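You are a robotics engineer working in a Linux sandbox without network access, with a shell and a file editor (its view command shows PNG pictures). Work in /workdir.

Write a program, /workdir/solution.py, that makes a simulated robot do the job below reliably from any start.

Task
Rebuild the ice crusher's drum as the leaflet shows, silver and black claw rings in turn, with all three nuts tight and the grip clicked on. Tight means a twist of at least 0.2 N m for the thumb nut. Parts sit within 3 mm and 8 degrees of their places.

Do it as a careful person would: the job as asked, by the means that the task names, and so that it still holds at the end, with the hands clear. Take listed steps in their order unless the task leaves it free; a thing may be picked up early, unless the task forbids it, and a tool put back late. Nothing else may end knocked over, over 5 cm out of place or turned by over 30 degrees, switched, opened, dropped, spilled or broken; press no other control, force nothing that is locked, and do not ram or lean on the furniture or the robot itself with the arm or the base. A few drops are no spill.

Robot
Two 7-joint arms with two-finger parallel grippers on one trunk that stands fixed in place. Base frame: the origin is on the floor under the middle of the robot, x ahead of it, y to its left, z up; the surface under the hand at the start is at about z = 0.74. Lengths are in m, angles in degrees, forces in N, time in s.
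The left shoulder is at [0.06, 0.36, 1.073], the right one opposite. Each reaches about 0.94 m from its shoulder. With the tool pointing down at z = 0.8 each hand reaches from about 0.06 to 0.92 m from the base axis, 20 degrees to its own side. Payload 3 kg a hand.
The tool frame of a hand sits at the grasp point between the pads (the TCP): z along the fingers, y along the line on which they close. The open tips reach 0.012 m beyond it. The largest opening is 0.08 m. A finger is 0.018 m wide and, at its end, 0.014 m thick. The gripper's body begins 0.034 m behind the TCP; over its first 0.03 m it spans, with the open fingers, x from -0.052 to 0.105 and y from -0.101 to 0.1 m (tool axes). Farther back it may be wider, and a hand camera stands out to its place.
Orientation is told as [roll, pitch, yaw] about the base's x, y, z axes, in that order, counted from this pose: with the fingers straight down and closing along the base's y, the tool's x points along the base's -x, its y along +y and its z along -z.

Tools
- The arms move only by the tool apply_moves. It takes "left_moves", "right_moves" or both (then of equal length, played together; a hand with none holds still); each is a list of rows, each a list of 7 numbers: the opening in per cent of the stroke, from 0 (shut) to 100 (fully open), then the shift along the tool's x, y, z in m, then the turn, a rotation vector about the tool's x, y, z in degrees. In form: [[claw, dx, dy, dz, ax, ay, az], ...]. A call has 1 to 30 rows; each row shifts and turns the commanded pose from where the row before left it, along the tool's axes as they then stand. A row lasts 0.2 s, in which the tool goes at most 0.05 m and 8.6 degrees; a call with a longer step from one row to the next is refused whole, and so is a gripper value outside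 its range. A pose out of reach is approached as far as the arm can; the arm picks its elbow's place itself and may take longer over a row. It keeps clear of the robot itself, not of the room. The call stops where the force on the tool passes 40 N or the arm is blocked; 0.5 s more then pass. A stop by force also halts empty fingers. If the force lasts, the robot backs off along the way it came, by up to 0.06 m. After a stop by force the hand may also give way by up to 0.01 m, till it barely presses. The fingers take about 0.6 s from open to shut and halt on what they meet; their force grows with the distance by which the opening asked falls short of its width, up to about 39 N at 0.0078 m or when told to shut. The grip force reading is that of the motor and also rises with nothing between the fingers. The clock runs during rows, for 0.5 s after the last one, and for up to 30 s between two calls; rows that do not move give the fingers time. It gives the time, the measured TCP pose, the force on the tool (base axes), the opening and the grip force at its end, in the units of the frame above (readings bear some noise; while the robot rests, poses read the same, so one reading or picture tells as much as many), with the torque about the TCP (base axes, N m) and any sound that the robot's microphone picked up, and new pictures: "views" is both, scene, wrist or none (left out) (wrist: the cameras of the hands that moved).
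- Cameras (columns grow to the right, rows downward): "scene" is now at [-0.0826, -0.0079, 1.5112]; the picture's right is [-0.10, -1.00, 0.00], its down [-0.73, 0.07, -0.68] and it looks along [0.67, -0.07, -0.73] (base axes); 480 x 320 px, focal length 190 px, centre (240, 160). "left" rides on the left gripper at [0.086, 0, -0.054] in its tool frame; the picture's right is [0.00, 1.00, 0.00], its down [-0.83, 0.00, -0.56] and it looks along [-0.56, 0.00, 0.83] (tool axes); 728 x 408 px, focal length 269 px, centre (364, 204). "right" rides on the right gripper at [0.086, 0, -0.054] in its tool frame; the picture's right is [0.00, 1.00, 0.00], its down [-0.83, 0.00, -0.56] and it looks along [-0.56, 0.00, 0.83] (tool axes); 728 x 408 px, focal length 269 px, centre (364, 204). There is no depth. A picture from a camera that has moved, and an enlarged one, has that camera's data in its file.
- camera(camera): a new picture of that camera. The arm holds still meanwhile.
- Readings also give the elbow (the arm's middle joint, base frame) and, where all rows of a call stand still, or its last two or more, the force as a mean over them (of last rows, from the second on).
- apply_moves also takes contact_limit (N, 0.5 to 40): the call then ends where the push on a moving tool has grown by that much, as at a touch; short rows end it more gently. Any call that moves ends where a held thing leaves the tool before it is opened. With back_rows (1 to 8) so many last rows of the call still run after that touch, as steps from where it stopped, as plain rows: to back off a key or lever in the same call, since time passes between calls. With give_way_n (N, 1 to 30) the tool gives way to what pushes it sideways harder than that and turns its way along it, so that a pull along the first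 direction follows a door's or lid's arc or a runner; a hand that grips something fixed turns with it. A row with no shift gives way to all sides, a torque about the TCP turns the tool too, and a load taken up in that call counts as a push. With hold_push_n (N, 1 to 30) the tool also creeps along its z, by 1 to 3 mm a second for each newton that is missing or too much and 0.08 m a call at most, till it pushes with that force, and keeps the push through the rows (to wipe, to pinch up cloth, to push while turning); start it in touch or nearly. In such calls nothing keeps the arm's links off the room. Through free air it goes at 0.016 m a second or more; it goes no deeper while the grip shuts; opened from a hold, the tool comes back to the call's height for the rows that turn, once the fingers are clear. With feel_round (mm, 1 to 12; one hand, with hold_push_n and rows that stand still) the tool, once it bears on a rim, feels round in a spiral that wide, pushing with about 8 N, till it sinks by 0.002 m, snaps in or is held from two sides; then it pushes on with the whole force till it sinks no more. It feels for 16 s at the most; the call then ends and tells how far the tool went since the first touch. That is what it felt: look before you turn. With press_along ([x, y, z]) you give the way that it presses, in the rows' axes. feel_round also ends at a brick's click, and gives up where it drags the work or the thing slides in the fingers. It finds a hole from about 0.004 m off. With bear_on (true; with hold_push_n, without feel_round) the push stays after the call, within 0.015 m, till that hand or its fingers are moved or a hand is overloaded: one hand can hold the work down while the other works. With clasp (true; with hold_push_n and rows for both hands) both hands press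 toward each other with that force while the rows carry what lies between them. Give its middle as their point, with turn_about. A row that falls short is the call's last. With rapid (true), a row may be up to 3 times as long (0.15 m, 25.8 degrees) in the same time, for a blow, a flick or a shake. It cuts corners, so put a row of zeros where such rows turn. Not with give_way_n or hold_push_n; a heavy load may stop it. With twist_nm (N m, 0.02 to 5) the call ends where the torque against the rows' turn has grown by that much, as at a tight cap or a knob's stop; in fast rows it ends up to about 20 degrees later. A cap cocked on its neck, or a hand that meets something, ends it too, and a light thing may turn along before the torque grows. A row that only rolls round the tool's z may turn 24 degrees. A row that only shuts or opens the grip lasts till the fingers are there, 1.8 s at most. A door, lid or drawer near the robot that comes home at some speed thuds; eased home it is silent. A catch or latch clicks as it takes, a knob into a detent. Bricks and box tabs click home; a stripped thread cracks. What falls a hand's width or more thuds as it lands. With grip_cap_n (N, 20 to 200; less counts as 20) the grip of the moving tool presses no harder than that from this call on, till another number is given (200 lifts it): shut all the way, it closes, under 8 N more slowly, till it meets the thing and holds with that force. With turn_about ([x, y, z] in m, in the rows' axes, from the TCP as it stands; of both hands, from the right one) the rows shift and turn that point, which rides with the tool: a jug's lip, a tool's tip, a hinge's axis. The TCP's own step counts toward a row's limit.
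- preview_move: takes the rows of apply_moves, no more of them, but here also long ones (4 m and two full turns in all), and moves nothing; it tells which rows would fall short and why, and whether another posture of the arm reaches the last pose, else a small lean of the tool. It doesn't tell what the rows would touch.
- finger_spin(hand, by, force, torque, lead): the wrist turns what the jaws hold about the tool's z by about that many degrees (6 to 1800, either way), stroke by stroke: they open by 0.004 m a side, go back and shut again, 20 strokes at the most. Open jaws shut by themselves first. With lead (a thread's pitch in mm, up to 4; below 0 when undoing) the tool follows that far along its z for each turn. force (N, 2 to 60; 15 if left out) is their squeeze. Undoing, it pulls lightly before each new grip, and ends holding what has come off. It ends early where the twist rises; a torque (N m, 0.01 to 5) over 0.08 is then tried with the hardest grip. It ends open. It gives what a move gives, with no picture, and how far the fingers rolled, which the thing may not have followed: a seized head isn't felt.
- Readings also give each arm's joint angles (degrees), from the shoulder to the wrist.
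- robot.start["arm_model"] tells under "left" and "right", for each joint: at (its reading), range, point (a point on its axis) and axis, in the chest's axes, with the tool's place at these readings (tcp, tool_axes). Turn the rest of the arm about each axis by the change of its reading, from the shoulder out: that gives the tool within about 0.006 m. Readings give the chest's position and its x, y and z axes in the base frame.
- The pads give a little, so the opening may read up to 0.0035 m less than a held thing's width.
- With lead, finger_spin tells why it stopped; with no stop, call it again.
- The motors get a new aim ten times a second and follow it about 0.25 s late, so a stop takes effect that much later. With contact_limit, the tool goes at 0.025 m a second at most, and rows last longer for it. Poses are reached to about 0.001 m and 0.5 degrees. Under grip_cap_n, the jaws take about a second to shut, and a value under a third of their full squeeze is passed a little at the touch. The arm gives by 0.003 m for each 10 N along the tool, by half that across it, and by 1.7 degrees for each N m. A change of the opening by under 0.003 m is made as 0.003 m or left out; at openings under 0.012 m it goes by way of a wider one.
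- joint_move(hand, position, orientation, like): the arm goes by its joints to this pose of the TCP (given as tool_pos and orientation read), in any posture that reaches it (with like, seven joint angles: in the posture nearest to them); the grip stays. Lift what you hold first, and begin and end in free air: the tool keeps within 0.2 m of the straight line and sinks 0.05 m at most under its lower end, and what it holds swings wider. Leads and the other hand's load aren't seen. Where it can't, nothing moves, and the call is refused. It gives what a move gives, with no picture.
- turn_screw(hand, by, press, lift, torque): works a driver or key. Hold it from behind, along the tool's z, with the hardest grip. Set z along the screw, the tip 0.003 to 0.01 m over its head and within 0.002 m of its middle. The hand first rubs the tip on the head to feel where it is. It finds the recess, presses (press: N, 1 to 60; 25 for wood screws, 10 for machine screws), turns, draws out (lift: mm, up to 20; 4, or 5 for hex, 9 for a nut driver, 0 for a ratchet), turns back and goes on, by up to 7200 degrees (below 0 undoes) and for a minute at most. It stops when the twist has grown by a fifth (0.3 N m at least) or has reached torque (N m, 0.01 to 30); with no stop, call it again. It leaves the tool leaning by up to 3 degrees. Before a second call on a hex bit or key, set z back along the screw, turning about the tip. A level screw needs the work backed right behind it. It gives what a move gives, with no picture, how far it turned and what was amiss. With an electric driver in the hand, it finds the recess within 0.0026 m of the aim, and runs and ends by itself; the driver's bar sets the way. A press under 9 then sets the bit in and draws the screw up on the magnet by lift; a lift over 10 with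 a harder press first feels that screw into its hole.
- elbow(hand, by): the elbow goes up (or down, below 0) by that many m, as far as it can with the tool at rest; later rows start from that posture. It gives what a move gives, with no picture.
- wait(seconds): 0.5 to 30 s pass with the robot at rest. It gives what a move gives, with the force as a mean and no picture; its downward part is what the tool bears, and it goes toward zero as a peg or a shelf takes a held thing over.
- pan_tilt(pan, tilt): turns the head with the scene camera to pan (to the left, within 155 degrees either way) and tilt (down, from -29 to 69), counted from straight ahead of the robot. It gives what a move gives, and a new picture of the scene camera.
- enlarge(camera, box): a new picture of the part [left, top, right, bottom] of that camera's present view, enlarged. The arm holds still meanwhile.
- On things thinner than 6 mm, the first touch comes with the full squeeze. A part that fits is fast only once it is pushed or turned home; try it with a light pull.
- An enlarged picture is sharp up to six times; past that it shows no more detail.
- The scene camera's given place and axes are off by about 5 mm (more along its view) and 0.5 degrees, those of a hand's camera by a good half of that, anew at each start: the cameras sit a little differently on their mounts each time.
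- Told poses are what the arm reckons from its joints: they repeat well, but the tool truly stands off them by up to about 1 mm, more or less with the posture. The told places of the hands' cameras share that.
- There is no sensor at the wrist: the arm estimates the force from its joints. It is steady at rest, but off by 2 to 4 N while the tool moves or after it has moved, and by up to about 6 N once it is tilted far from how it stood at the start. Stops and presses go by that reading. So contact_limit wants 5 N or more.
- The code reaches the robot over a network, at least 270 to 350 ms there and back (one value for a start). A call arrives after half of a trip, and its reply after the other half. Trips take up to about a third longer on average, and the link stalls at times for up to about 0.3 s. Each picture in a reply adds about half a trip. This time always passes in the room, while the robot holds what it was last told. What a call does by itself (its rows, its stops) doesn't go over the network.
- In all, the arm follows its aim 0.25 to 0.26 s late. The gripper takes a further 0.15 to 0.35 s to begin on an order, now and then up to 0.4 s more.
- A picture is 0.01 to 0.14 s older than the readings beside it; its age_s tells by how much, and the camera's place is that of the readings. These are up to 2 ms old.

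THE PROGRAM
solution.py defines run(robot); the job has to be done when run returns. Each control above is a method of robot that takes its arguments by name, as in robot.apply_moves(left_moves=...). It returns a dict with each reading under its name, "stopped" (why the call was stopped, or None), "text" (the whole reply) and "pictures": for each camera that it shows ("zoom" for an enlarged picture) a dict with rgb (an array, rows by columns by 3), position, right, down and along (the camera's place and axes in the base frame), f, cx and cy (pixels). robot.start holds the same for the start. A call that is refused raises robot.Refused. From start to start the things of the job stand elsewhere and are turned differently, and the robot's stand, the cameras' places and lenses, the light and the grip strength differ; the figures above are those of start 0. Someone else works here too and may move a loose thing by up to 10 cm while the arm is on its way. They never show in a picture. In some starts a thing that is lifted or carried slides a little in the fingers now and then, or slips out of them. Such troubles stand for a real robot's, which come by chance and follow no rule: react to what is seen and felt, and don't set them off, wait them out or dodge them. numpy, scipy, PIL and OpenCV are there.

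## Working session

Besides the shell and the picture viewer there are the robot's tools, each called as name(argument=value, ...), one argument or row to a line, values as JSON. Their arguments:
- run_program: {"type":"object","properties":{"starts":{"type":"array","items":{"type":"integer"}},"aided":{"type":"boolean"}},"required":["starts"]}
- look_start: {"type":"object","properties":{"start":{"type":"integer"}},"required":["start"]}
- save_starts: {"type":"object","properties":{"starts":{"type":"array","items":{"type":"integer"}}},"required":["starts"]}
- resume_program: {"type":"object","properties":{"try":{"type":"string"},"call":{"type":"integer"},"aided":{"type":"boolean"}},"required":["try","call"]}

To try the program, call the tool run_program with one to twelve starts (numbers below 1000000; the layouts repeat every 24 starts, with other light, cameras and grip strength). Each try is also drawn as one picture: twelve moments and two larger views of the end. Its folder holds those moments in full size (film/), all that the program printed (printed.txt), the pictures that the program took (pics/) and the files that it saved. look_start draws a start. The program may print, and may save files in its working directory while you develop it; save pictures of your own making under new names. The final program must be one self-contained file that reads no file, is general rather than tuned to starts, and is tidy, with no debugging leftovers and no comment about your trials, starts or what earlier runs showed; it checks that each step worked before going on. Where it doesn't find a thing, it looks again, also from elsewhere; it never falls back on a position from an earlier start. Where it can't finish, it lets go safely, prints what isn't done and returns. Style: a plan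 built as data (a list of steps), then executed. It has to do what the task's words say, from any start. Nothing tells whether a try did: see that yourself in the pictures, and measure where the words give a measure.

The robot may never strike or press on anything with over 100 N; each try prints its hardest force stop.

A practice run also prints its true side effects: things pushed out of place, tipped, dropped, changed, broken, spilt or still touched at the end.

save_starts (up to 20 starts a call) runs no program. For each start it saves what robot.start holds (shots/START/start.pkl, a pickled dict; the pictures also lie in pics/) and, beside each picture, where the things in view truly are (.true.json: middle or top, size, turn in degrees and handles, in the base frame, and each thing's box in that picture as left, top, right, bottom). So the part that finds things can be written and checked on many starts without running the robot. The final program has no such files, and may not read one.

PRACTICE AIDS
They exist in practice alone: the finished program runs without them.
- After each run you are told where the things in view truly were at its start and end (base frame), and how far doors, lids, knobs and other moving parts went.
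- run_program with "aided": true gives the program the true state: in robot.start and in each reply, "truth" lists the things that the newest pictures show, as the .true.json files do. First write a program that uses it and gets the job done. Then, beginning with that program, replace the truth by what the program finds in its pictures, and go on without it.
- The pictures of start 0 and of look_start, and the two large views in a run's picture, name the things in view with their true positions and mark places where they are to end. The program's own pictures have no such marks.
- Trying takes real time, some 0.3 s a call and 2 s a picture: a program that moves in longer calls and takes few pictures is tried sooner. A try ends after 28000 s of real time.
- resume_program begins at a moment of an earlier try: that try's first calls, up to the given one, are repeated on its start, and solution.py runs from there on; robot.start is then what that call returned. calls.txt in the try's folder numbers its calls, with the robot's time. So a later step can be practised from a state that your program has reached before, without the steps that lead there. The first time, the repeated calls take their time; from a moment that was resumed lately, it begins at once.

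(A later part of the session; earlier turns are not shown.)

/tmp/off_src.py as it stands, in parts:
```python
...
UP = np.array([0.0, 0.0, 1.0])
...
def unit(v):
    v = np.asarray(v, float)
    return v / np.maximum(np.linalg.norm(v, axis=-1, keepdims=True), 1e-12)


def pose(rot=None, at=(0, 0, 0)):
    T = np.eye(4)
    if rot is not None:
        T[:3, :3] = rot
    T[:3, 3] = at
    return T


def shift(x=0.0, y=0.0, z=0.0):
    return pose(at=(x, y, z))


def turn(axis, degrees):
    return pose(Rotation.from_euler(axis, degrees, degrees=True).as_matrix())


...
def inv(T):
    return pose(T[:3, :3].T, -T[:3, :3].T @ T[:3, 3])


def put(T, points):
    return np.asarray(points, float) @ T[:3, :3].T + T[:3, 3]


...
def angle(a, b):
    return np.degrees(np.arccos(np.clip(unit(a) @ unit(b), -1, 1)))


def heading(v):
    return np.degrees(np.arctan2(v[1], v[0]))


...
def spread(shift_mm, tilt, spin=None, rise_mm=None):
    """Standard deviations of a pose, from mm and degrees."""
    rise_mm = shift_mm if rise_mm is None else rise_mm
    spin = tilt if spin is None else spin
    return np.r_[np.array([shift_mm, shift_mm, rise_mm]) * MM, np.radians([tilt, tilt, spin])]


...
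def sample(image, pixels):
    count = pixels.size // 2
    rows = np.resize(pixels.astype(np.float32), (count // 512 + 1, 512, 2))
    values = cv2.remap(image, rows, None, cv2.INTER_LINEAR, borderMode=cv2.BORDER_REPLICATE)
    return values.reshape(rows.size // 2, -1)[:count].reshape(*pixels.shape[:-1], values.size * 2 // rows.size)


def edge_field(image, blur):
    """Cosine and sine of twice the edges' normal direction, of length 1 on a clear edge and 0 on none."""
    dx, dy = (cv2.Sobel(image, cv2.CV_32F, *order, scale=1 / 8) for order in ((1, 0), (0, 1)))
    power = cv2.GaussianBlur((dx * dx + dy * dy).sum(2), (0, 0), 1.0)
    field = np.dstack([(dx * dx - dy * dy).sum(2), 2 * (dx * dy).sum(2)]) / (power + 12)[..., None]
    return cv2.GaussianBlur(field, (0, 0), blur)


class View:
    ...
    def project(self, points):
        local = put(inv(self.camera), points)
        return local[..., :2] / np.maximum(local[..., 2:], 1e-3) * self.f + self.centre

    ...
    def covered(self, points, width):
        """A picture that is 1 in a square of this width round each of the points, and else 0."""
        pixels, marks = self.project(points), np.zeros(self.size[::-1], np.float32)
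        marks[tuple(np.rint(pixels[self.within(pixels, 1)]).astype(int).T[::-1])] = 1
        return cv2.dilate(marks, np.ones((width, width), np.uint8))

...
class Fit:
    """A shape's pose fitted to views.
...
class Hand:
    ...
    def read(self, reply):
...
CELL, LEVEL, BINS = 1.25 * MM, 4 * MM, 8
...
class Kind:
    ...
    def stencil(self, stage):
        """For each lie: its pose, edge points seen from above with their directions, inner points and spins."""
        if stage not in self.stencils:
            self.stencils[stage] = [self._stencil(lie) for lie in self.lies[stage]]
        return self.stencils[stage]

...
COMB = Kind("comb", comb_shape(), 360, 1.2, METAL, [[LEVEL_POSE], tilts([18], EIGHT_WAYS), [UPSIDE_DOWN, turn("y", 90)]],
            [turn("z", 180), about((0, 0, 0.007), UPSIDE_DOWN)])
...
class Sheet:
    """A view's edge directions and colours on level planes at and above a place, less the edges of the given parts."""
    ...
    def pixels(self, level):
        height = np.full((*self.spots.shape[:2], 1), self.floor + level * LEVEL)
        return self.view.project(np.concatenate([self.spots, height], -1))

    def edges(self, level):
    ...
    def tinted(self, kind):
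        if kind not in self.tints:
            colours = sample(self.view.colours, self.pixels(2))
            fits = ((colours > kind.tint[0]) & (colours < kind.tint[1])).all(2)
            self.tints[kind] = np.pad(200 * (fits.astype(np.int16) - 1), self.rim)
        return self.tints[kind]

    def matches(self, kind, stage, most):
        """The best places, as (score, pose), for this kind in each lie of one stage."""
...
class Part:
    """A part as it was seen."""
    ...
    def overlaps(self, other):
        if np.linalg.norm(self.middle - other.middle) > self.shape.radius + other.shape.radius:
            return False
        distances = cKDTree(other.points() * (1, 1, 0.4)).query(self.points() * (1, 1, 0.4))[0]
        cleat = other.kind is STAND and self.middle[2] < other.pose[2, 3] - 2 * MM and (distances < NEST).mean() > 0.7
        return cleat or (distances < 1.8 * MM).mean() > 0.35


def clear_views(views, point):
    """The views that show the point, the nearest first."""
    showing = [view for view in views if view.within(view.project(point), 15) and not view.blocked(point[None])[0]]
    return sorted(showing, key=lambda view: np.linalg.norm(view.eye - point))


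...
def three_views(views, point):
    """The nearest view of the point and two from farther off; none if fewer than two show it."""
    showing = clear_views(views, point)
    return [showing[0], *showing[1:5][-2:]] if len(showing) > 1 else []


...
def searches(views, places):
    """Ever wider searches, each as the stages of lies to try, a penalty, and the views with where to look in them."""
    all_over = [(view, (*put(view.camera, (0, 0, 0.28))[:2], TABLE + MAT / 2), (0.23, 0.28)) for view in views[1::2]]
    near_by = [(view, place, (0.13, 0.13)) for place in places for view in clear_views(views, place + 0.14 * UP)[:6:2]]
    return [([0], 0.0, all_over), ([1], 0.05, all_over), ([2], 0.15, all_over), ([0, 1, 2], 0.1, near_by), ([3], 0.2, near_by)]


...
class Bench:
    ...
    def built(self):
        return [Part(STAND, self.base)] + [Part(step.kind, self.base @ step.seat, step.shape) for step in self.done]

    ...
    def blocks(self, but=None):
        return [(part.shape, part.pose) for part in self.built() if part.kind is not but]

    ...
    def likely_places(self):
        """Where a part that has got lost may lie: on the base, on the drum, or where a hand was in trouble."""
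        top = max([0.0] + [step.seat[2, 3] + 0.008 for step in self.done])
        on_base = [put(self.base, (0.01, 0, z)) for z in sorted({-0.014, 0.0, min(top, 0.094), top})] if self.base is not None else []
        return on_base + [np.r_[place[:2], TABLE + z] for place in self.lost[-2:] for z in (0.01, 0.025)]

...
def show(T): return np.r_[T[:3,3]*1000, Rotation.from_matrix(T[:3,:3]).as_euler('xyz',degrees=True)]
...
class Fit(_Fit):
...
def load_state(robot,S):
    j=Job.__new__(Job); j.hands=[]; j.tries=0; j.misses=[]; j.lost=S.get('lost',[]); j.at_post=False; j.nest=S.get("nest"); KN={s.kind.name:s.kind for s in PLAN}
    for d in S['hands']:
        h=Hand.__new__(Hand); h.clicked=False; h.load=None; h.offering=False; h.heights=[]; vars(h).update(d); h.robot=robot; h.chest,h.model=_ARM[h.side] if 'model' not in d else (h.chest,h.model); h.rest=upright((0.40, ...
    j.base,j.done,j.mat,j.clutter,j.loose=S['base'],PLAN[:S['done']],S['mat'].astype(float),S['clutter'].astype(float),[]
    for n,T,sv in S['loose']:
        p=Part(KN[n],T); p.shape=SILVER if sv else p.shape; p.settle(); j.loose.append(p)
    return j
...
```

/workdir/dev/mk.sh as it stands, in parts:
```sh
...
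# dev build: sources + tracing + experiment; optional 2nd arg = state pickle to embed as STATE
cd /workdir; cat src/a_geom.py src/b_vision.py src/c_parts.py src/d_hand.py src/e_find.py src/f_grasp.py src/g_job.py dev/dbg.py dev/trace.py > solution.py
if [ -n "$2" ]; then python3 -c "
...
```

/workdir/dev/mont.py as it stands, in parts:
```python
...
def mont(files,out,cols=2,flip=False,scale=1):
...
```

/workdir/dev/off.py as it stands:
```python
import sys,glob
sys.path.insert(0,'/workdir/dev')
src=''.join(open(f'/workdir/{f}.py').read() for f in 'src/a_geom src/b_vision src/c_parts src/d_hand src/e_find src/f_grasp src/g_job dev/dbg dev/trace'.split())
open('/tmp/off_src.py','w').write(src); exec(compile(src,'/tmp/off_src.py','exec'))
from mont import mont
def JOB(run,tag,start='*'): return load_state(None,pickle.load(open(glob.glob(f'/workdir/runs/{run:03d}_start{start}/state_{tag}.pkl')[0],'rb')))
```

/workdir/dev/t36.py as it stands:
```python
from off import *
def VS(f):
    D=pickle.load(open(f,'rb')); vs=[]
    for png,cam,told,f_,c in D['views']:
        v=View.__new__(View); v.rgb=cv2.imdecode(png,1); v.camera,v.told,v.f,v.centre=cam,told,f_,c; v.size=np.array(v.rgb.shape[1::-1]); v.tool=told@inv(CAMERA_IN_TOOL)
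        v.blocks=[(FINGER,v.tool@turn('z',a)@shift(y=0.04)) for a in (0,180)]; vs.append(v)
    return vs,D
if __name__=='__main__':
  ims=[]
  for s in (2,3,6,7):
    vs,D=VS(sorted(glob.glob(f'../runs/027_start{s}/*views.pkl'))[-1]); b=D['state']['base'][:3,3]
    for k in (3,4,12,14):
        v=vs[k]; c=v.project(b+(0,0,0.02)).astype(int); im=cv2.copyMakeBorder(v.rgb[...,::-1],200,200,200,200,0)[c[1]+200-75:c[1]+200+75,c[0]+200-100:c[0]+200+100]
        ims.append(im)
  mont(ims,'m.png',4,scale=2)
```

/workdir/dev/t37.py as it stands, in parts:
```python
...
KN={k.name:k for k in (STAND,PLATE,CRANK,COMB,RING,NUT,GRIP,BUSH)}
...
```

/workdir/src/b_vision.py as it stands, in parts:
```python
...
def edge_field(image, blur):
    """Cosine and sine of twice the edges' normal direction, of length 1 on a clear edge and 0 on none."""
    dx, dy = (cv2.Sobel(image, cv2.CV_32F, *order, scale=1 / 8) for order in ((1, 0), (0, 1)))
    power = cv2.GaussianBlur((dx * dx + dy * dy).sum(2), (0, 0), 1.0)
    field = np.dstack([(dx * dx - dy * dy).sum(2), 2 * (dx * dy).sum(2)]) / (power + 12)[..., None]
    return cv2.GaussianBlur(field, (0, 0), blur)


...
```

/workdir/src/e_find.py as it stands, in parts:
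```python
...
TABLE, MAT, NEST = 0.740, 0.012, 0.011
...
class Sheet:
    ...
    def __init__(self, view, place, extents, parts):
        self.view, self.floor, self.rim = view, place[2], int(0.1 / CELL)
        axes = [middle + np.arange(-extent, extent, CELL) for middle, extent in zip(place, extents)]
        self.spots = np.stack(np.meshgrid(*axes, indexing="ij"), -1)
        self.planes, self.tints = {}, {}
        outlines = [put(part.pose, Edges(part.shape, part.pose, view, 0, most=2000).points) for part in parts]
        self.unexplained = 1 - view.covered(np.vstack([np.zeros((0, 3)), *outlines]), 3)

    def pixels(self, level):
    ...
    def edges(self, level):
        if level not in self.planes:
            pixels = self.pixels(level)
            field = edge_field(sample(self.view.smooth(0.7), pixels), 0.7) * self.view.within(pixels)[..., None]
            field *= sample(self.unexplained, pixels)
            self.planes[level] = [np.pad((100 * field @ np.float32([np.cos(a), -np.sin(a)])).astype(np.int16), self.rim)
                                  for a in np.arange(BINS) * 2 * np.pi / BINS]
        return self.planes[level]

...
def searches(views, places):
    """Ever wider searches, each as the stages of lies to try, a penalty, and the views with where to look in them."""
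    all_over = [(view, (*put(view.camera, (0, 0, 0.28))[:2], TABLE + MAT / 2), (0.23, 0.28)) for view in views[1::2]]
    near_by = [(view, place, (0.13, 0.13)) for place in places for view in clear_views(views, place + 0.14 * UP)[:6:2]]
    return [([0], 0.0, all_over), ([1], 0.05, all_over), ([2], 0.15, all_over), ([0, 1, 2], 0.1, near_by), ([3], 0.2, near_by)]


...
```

View /workdir/dev/m1.png

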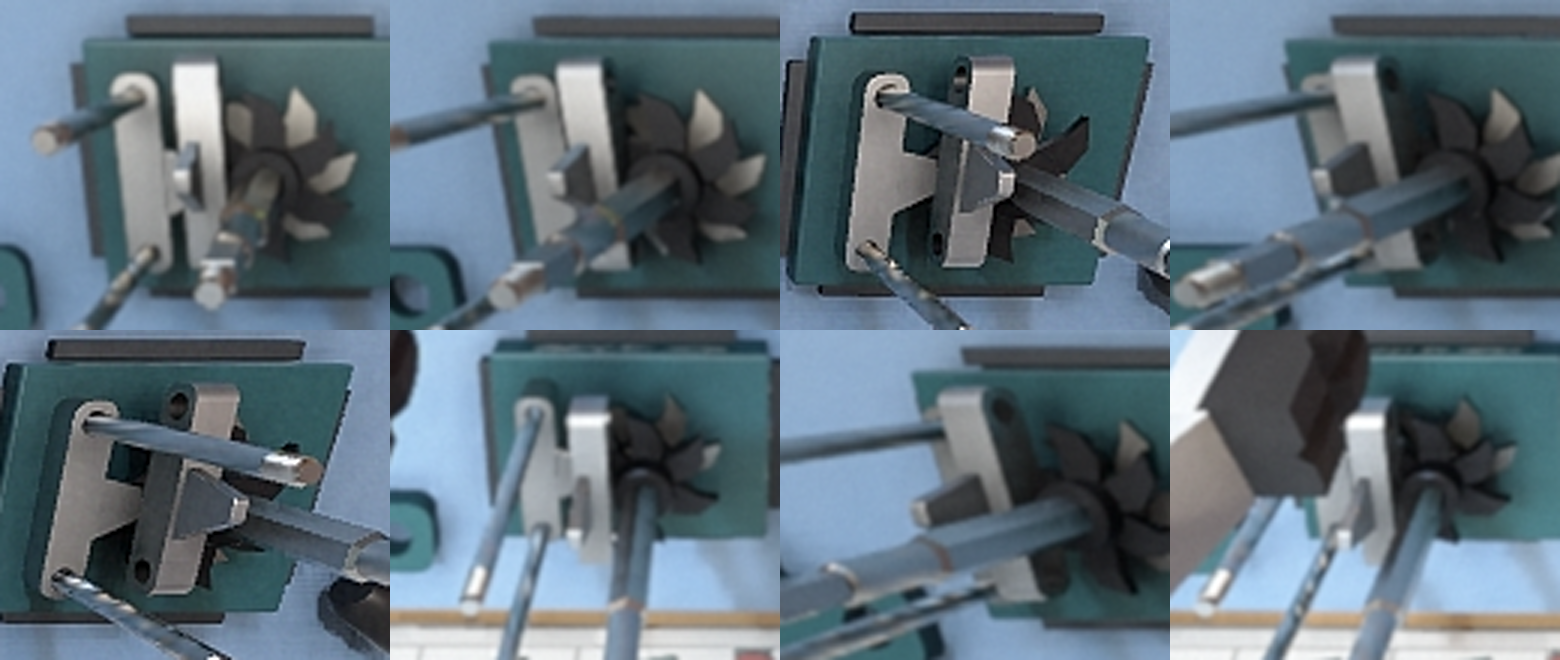

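View /workdir/dev/m.png

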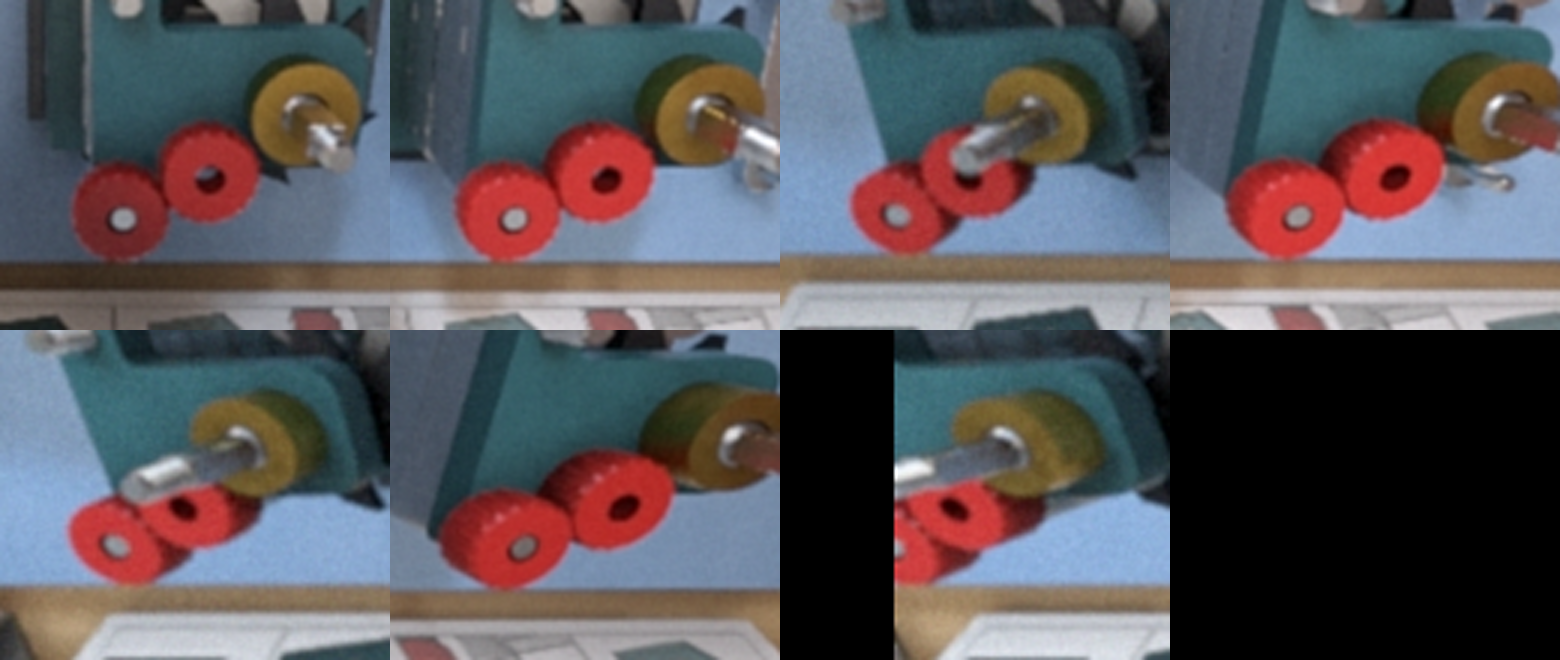

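```bash
cd /workdir/dev && cat > t45.py <<'E'
# t45.py file kind x y z : matches near a place
from t37 import *
vs,D=VS(sys.argv[1]); kind=next(k for n,k in KN.items() if n.startswith(sys.argv[2])); c=np.array(list(map(float,sys.argv[3:6])))/1000
j=load_state(None,D['state']); known=j.built()
for v in vs: v.blocks+=j.blocks()
places=j.likely_places(); print(np.round(np.array(places)*1000), D['wanted'])
for stages,pen,regions in searches(vs,places)[3:]:
    allm=[]
    for region in regions:
        sh=Sheet(*region,known)
        for st in stages:
            for lk,T in sh.matches(kind,st,3): allm.append((lk,T,st,region[1][2],vs.index(region[0])))
    allm.sort(key=lambda m:-m[0]); print(stages,len(regions),len(allm))
    for r,(lk,T,st,z,vi) in enumerate(allm):
        m=put(T,kind.shape.middle); near=np.linalg.norm(m[:2]-c[:2])<0.012
        if near and r<150 or r<4: print('  ',r,'%.2f'%lk,np.round(m*1000),'st',st,'view',vi,'NEAR' if near else '',[o.kind.name for o in known if Part(kind,T).overlaps(o)])
E
python3 t45.py ../runs/028_start5/d030_views.pkl comb 700 45 804; python3 t45.py ../runs/028_start6/d210_views.pkl nut 727 -58 865
```

```text
[[709.  56. 752.]
 [709.  56. 766.]
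 [709.  56. 788.]
 [690.  19. 750.]
 [690.  19. 765.]] {'comb': 5, 'ring': 4, 'top plate': 1, 'bush': 1, 'nut': 3, 'crank': 1, 'grip': 1}
[0, 1, 2] 13 429
   0 0.65 [642.  61. 771.] st 2 view 12  []
   1 0.65 [816. -12. 785.] st 2 view 13  []
   2 0.64 [641.  41. 807.] st 2 view 12  []
   3 0.62 [807. -38. 785.] st 2 view 13  []
[3] 13 2769
   0 0.67 [642.  47. 772.] st 3 view 12  []
   1 0.67 [809. -55. 790.] st 3 view 4  []
   2 0.67 [641.  35. 808.] st 3 view 12  []
   3 0.66 [809. -70. 788.] st 3 view 4  []
[[709. -42. 752.]
 [709. -42. 766.]
 [709. -42. 860.]
 [709. -42. 868.]
 [680. -80. 750.]
 [680. -80. 765.]] {'nut': 2, 'crank': 1, 'grip': 1}
[0, 1, 2] 10 123
   0 0.46 [769.  28. 778.] st 1 view 14  []
   1 0.45 [785. -34. 764.] st 1 view 12  []
   2 0.44 [780. -25. 766.] st 1 view 12  []
   3 0.44 [778. -37. 780.] st 1 view 12  []
[3] 10 185
   0 0.46 [784. -30. 766.] st 3 view 12  []
   1 0.46 [785. -31. 764.] st 3 view 12  []
   2 0.46 [778. -34. 779.] st 3 view 12  []
   3 0.46 [784. -30. 765.] st 3 view 12  []
```

```bash
cd /workdir/dev && python3 t40.py ../runs/028_start5/d030_views.pkl comb 700 45 804; cat > t46.py <<'E'
from t37 import *
vs,D=VS(sys.argv[1]); kind=next(k for n,k in KN.items() if n.startswith(sys.argv[2])); c=np.array(list(map(float,sys.argv[3:6])))/1000
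j=load_state(None,D['state']); known=j.built()
for v in vs: v.blocks+=j.blocks()
place=j.likely_places()[int(sys.argv[6])]; ims=[]
for v in clear_views(vs,np.r_[place[:2],0.91])[:6]:
    sh=Sheet(v,place,(0.13,0.13),known)
    best=max([(lk,np.round(put(T,kind.shape.middle)*1000).tolist()) for st in (0,1,2) for lk,T in sh.matches(kind,st,30) if np.linalg.norm(put(T,kind.shape.middle)[:2]-c[:2])<0.012],default=None)
    print(vs.index(v),np.round(v.eye*1000),best)
    px=sh.pixels(2); im=sample(v.rgb,px)[...,::-1].copy(); t=sh.tinted(kind)[sh.rim:-sh.rim,sh.rim:-sh.rim]; im2=im.copy(); im2[t<0]=(255,0,255); un=sample(sh.unexplained,px)[...,0]; im3=im.copy(); im3[un<0.5]=(0,255,255)
    ims+=[cv2.resize(x,None,fx=1.25,fy=1.25) for x in (im,im2,im3)]
mont(ims,'m2.png',6,scale=1)
E
python3 t46.py ../runs/028_start5/d030_views.pkl comb 700 45 804 2
```

```text
0.40 [702.63  54.2  807.58  -6.52 -81.39  97.45] [703.  46. 797.] tilt 81
0.39 [694.08  40.57 813.3  111.39 -47.77 163.14] [701.  45. 803.] tilt 104
0.36 [ 701.1    39.6   809.39 -126.11  -66.58   34.98] [697.  44. 797.] tilt 104
0.35 [ 702.11   35.86  798.45   84.16   82.43 -178.26] [703.  43. 810.] tilt 89
0.35 [ 704.74   49.81  789.81 -114.98   80.97  149.51] [706.  42. 801.] tilt 94
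0.33 [690.27  39.84 811.14 104.59 -29.13 173.74] [700.  46. 804.] tilt 103
4 [ 641.  101. 1079.] (np.float64(0.28208333333333335), [702.0, 35.0, 800.0])
5 [ 640.  171. 1079.] (np.float64(0.24354166666666666), [709.0, 42.0, 801.0])
12 [ 637. -102. 1079.] (np.float64(0.22645833333333334), [705.0, 42.0, 801.0])
6 [ 640.  241. 1079.] None
13 [ 637. -172. 1079.] (np.float64(0.24604166666666666), [700.0, 56.0, 795.0])
```

View /workdir/dev/m2.png

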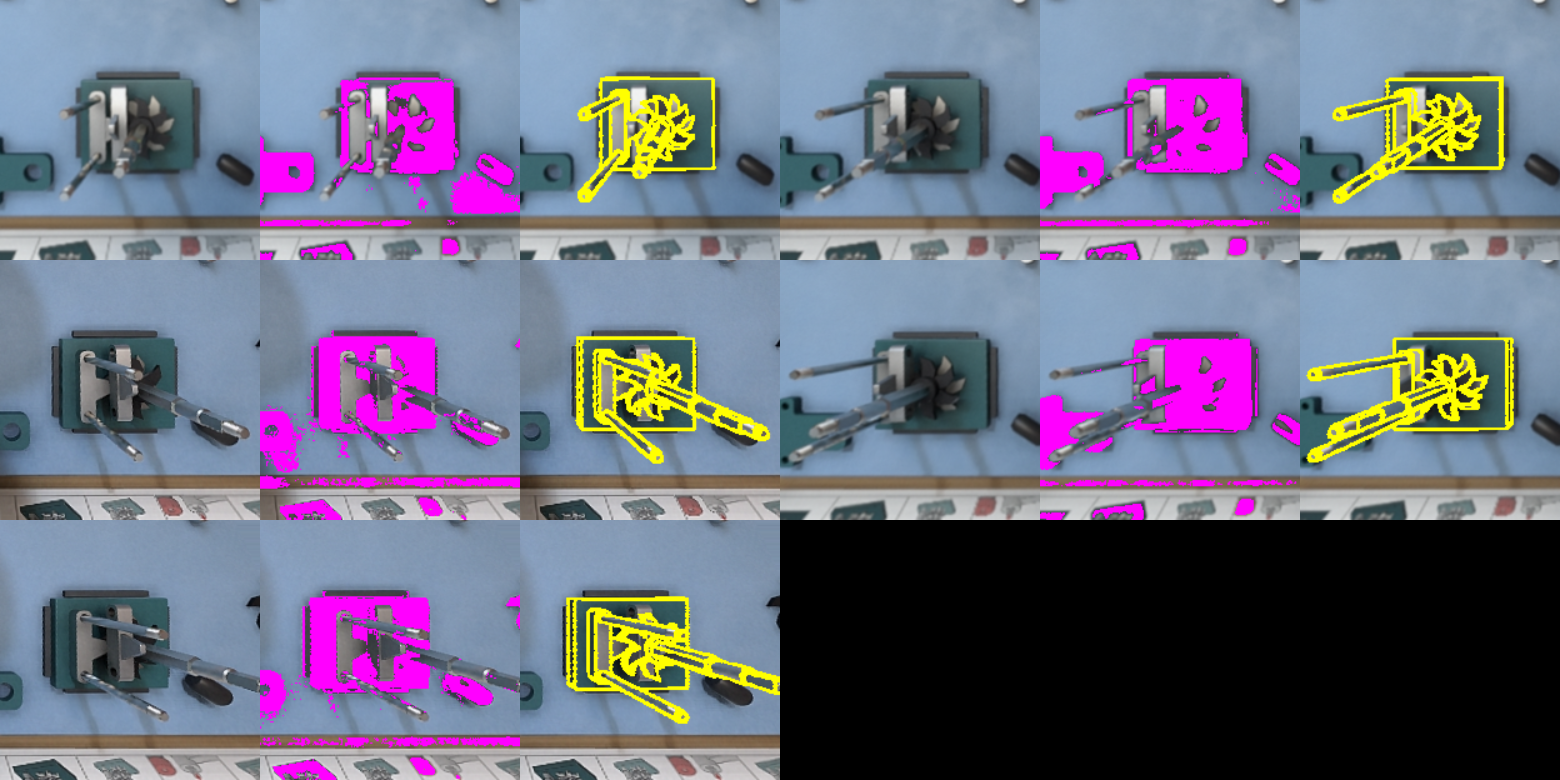

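```bash
cd /workdir && python3 - <<'E'
import re
p='src/e_find.py'; s=open(p).read()
s=s.replace("""        self.unexplained = 1 - view.covered(np.vstack([np.zeros((0, 3)), *outlines]), 3)
""","""        self.explained = cv2.GaussianBlur(view.covered(np.vstack([np.zeros((0, 3)), *outlines]), 1), (0, 0), 0.8) * 255
""")
s=s.replace("""            field *= sample(self.unexplained, pixels)
""","""            known = edge_field(sample(self.explained, pixels), 1.0)
            field *= np.clip(1.3 - 2 * (unit(field) * known).sum(2, keepdims=True), 0, 1).astype(np.float32)
""")
s=s.replace("clear_views(views, place + 0.14 * UP)[:6:2]","clear_views(views, np.r_[place[:2], TABLE + 0.17])[:6:2]")
open(p,'w').write(s)
E
cd dev; sed -i 's/un=sample(sh.unexplained,px)\[...,0\]; im3=im.copy(); im3\[un<0.5\]=(0,255,255)/im3=np.dstack([np.clip(np.max(sh.edges(4),0)*2.5,0,255).astype(np.uint8)[sh.rim:-sh.rim,sh.rim:-sh.rim]]*3)/' t46.py;  python3 t46.py ../runs/028_start5/d030_views.pkl comb 700 45 804 2;python3 t45.py ../runs/028_start5/d030_views.pkl comb 700 45 804; python3 t45.py ../runs/028_start6/d210_views.pkl nut 727 -58 865
```

```text
[[709.  56. 752.]
 [709.  56. 766.]
 [709.  56. 788.]
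 [690.  19. 750.]
 [690.  19. 765.]] {'comb': 5, 'ring': 4, 'top plate': 1, 'bush': 1, 'nut': 3, 'crank': 1, 'grip': 1}
[[709. -42. 752.]
 [709. -42. 766.]
 [709. -42. 860.]
 [709. -42. 868.]
 [680. -80. 750.]
 [680. -80. 765.]] {'nut': 2, 'crank': 1, 'grip': 1}Traceback (most recent call last):
  File "/workdir/dev/t46.py", line 8, in <module>
    best=max([(lk,np.round(put(T,kind.shape.middle)*1000).tolist()) for st in (0,1,2) for lk,T in sh.matches(kind,st,30) if np.linalg.norm(put(T,kind.shape.middle)[:2]-c[:2])<0.012],default=None)
                                                                                                  ~~~~~~~~~~^^^^^^^^^^^^
  File "/tmp/off_src.py", line 850, in matches
    planes = [self.edges(level) for level in np.rint(points[:, 2] / LEVEL).astype(int)]
              ~~~~~~~~~~^^^^^^^
  File "/tmp/off_src.py", line 833, in edges
    known = edge_field(sample(self.explained, pixels), 1.0)
  File "/tmp/off_src.py", line 234, in edge_field
    power = cv2.GaussianBlur((dx * dx + dy * dy).sum(2), (0, 0), 1.0)
                             ~~~~~~~~~~~~~~~~~~~~~~~^^^
    return umr_sum(a, axis, dtype, out, keepdims, initial, where)
numpy.exceptions.AxisError: axis 2 is out of bounds for array of dimension 2
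Traceback (most recent call last):
  File "/workdir/dev/t45.py", line 12, in <module>
    for lk,T in sh.matches(kind,st,3): allm.append((lk,T,st,region[1][2],vs.index(region[0])))
                ~~~~~~~~~~^^^^^^^^^^^
  File "/tmp/off_src.py", line 850, in matches
    planes = [self.edges(level) for level in np.rint(points[:, 2] / LEVEL).astype(int)]
              ~~~~~~~~~~^^^^^^^
  File "/tmp/off_src.py", line 833, in edges
    known = edge_field(sample(self.explained, pixels), 1.0)
  File "/tmp/off_src.py", line 234, in edge_field
    power = cv2.GaussianBlur((dx * dx + dy * dy).sum(2), (0, 0), 1.0)
                             ~~~~~~~~~~~~~~~~~~~~~~~^^^
numpy.exceptions.AxisError: axis 2 is out of bounds for array of dimension 2
Traceback (most recent call last):
  File "/workdir/dev/t45.py", line 12, in <module>
    for lk,T in sh.matches(kind,st,3): allm.append((lk,T,st,region[1][2],vs.index(region[0])))
                ~~~~~~~~~~^^^^^^^^^^^
  File "/tmp/off_src.py", line 850, in matches
    planes = [self.edges(level) for level in np.rint(points[:, 2] / LEVEL).astype(int)]
              ~~~~~~~~~~^^^^^^^
  File "/tmp/off_src.py", line 833, in edges
    known = edge_field(sample(self.explained, pixels), 1.0)
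  File "/tmp/off_src.py", line 234, in edge_field
    power = cv2.GaussianBlur((dx * dx + dy * dy).sum(2), (0, 0), 1.0)
                             ~~~~~~~~~~~~~~~~~~~~~~~^^^
numpy.exceptions.AxisError: axis 2 is out of bounds for array of dimension 2
```

View /workdir/dev/m2.png

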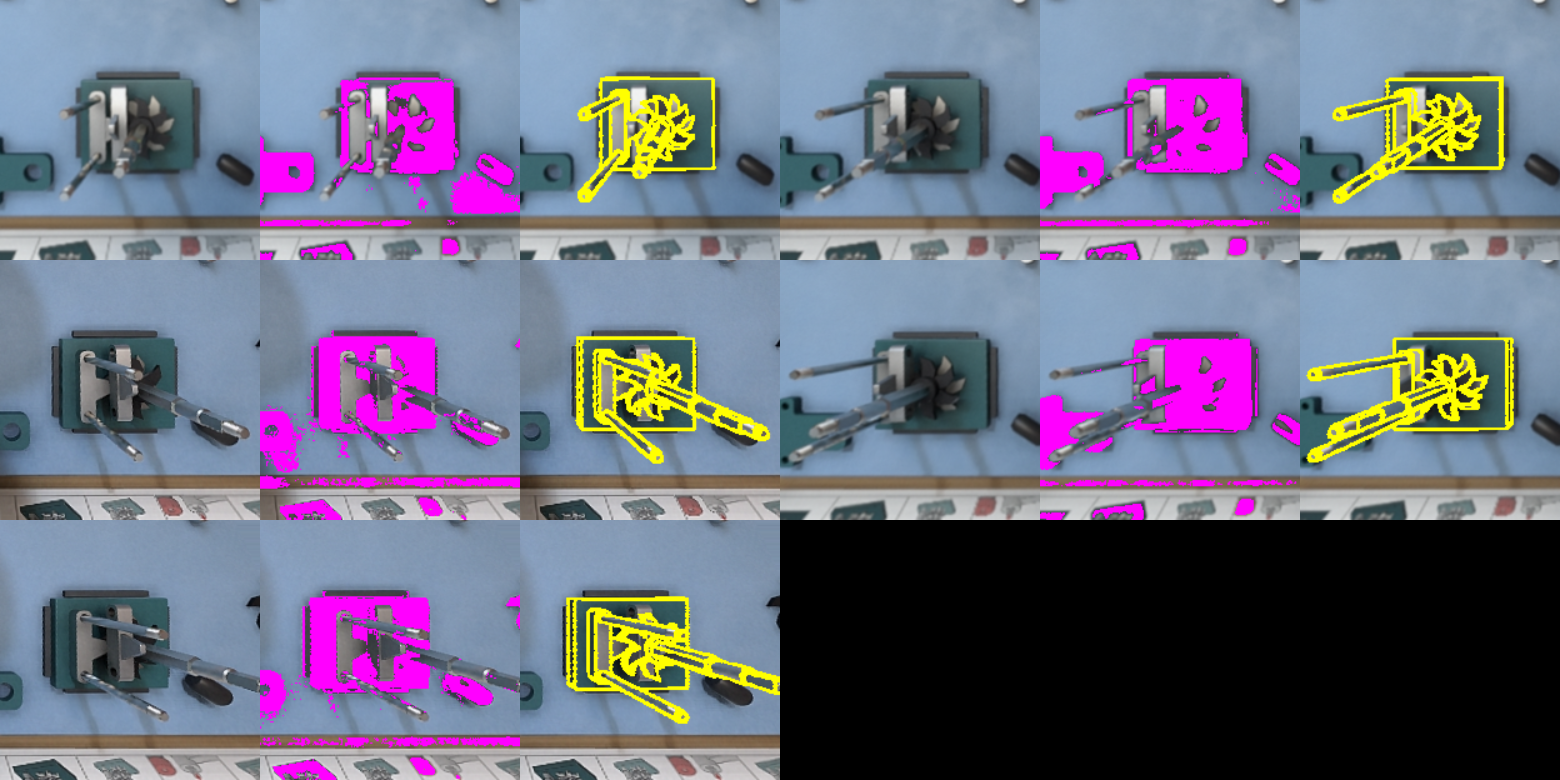

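```bash
cd /workdir && python3 - <<'E'
p='src/b_vision.py'
import glob
for p in ('src/a_geom.py','src/b_vision.py'):
    s=open(p).read()
    s=s.replace("dx, dy = (cv2.Sobel(image, cv2.CV_32F, *order, scale=1 / 8) for order in ((1, 0), (0, 1)))","dx, dy = (np.atleast_3d(cv2.Sobel(image, cv2.CV_32F, *order, scale=1 / 8)) for order in ((1, 0), (0, 1)))")
    open(p,'w').write(s)
E
cd dev; python3 t46.py ../runs/028_start5/d030_views.pkl comb 700 45 804 2 2>&1 | tail -8;python3 t45.py ../runs/028_start5/d030_views.pkl comb 700 45 804 2>&1 | tail -22; python3 t45.py ../runs/028_start6/d210_views.pkl nut 727 -58 865 2>&1 | tail -22
```

```text
4 [ 641.  101. 1079.] (np.float64(0.27291666666666664), [702.0, 35.0, 800.0])
5 [ 640.  171. 1079.] (np.float64(0.23875), [709.0, 41.0, 801.0])
12 [ 637. -102. 1079.] (np.float64(0.30583333333333335), [704.0, 38.0, 794.0])
6 [ 640.  241. 1079.] None
13 [ 637. -172. 1079.] (np.float64(0.30125), [700.0, 56.0, 795.0])
[[709.  56. 752.]
 [709.  56. 766.]
 [709.  56. 788.]
 [690.  19. 750.]
 [690.  19. 765.]] {'comb': 5, 'ring': 4, 'top plate': 1, 'bush': 1, 'nut': 3, 'crank': 1, 'grip': 1}
[0, 1, 2] 15 495
   0 0.65 [642.  61. 771.] st 2 view 12  []
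   1 0.65 [816. -12. 785.] st 2 view 13  []
   2 0.64 [641.  41. 807.] st 2 view 12  []
   3 0.64 [825.  -5. 771.] st 2 view 13  []
   83 0.31 [704.  38. 794.] st 1 view 12 NEAR []
   85 0.31 [704.  55. 770.] st 1 view 12 NEAR ['base', 'ring']
   91 0.30 [700.  56. 795.] st 2 view 13 NEAR []
   108 0.30 [700.  33. 795.] st 0 view 13 NEAR []
   134 0.29 [704.  55. 773.] st 2 view 4 NEAR []
   142 0.29 [704.  41. 794.] st 1 view 13 NEAR []
   149 0.28 [699.  35. 801.] st 1 view 12 NEAR []
[3] 15 3195
   0 0.70 [810. -34. 771.] st 3 view 13  []
   1 0.69 [810. -13. 771.] st 3 view 13  []
   2 0.67 [642.  47. 772.] st 3 view 12  []
   3 0.67 [809. -55. 790.] st 3 view 4  []
   1 0.59 [729. -58. 873.] st 3 view 12 NEAR []
   2 0.58 [725. -59. 881.] st 3 view 12 NEAR []
   3 0.58 [724. -58. 878.] st 3 view 12 NEAR []
   6 0.54 [726. -57. 870.] st 3 view 12 NEAR []
   7 0.53 [725. -59. 881.] st 3 view 12 NEAR []
   8 0.53 [729. -58. 873.] st 3 view 12 NEAR []
   10 0.51 [723. -58. 878.] st 3 view 12 NEAR []
   38 0.40 [724. -58. 874.] st 3 view 12 NEAR []
   49 0.38 [724. -59. 874.] st 3 view 12 NEAR []
   55 0.38 [725. -55. 873.] st 3 view 4 NEAR []
   66 0.36 [721. -62. 882.] st 3 view 12 NEAR []
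   70 0.36 [721. -62. 882.] st 3 view 12 NEAR []
   102 0.33 [723. -50. 881.] st 3 view 4 NEAR []
   105 0.33 [724. -59. 882.] st 3 view 12 NEAR []
   126 0.31 [723. -50. 878.] st 3 view 4 NEAR []
   127 0.31 [735. -60. 882.] st 3 view 12 NEAR []
   130 0.30 [728. -57. 874.] st 3 view 12 NEAR []
   131 0.30 [728. -57. 870.] st 3 view 4 NEAR []
   132 0.30 [733. -54. 874.] st 3 view 4 NEAR []
   144 0.29 [728. -50. 870.] st 3 view 5 NEAR []
   145 0.29 [739. -59. 874.] st 3 view 12 NEAR []
   146 0.29 [730. -50. 882.] st 3 view 4 NEAR []
```

```bash
cd /workdir/dev && cat > t47.py <<'E'
from t37 import *
vs,D=VS('../runs/028_start5/d030_views.pkl'); kind=COMB; c=np.array([700,45,804])/1000; shape=kind.shape
j=load_state(None,D['state']); known=j.built()
for v in vs: v.blocks+=j.blocks()
views=three_views(vs,c); print([vs.index(v) for v in views])
for a in (90,270):
    T=shift(*c)@turn('z',a+3)@turn('y',90)@shift(*-shape.middle)
    f=Fit(shape,T,views,spread(2,4),(2,1.2),most=200); print(a,'%.2f'%f.score,show(f.pose),np.round(put(f.pose,shape.middle)*1000),angle(f.pose[:3,2],UP),[ '%.2f'%Fit(shape,f.pose,[v],spread(1,1.5),(1.2,0.6),most=200).score for v in views])
    if a==90 or f.score>best.score: best=f
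lie,pts,dirs,inner,spins=kind.stencil(2)[1]
S=best.pose@inv(lie); print(show(S))
ims=[]
for vi in (4,5,12,13):
    v=vs[vi]; sh=Sheet(v,np.r_[S[:2,3],0.784],(0.05,0.05),known); sp=heading(S[:3,0]); R=turn('z',sp)
    i0,j0=np.unravel_index(np.linalg.norm(sh.spots-S[:2,3],axis=2).argmin(),sh.spots.shape[:2])
    cells=np.rint(put(R,np.vstack([pts,inner]))[:,:2]/CELL).astype(int)+sh.rim+(i0,j0); bins=np.rint((dirs+np.radians(sp))/np.pi*BINS).astype(int)%BINS
    e=[sh.edges(int(round(p[2]/LEVEL)))[b][tuple(cl)] for p,b,cl in zip(pts,bins,cells)]; t=[sh.tinted(kind)[tuple(cl)] for cl in cells[48:]]
    print(vi,sum(e)/4800,sum(t)/4800,np.round(pts[:,2]*1000).astype(int).tolist() if vi==4 else '',[int(x) for x in e])
    p=v.project(c).astype(int); im=cv2.resize(v.rgb[...,::-1],None,fx=4,fy=4,interpolation=cv2.INTER_CUBIC)
    for q,x in zip(v.project(put(shift(*S[:2,3],0.784)@R,pts)),e): cv2.circle(im,tuple(((q+0.5)*4).astype(int).tolist()),2,(0,255,0) if x>40 else (0,0,255),-1)
    ims.append(cv2.copyMakeBorder(im,400,400,400,400,0)[p[1]*4+400-190:p[1]*4+400+190,p[0]*4+400-190:p[0]*4+400+190])
mont(ims,'m.png',4,scale=1)
E
python3 t47.py
```

```text
[4, 6, 13]
90 0.43 [ 701.7    38.17  793.02 -129.15   85.68  -35.73] [701.  46. 804.] 92.7248545391513 ['0.19', '0.49', '0.48']
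270 0.51 [700.54  52.56 793.13  50.63  87.71 -36.25] [701.  46. 805.] 88.5481098326753 ['0.34', '0.56', '0.74']
[701.17  45.39 785.31   1.77  -1.45 -86.9 ]
4 0.265625 0.0 [10, 10, 2, 2, 39, 16, 16, 0, 0, 16, 16, 3, 3, 16, 16, 0, 16, 16, 15, 15, 10, 10, 0, 0, 16, 16, 38, 0, 16, 16, 16, 0, 16, 16, 14, 14, 16, 16, 10, 10, 11, 11, 3, 3, 39, 39, 5, 5] [3, -21, -51, 0, 1, 104, -24, -14, -5, 0, 46, 133, 8, 0, 37, 34, 82, 122, 58, -59, -108, 9, 13, 0, 55, 2, 116, 58, 0, 65, 133, -12, 36, 113, 21, 5, -56, 65, 0, 53, 14, 2, 41, 12, 102, 20, 62, 0]
5 0.199375 -0.08333333333333333  [-6, 99, -99, 0, 56, 105, 14, -26, -10, -41, 0, 17, -17, 20, -8, 117, 91, 42, 92, -72, 75, 57, -9, -21, 0, -6, 19, 67, 0, -10, 128, -19, 1, 96, -21, -34, 130, 51, -18, 80, 0, 17, -19, 0, 48, -5, 4, -28]
12 0.14354166666666668 -0.08333333333333333  [114, 11, -59, -53, -6, 4, 98, -10, 4, 69, -8, -13, -2, -31, 131, 0, -39, 0, 27, -68, 34, 48, 4, 63, 75, 21, 21, 93, 0, 45, 3, 26, 28, 0, 17, -48, 24, 1, 27, 46, -5, 0, 1, 29, 45, 4, -80, -2]
13 0.10541666666666667 -0.125  [97, 9, -37, 53, -21, 10, 54, 0, 0, 35, 0, 37, 2, 59, 109, 0, -47, -6, -9, -83, 43, 31, 0, 58, 50, 12, 15, 54, 0, 18, 0, 19, -25, -44, -1, -76, 41, 1, -77, -10, -16, 37, 33, 33, 38, 75, -68, 3]
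```

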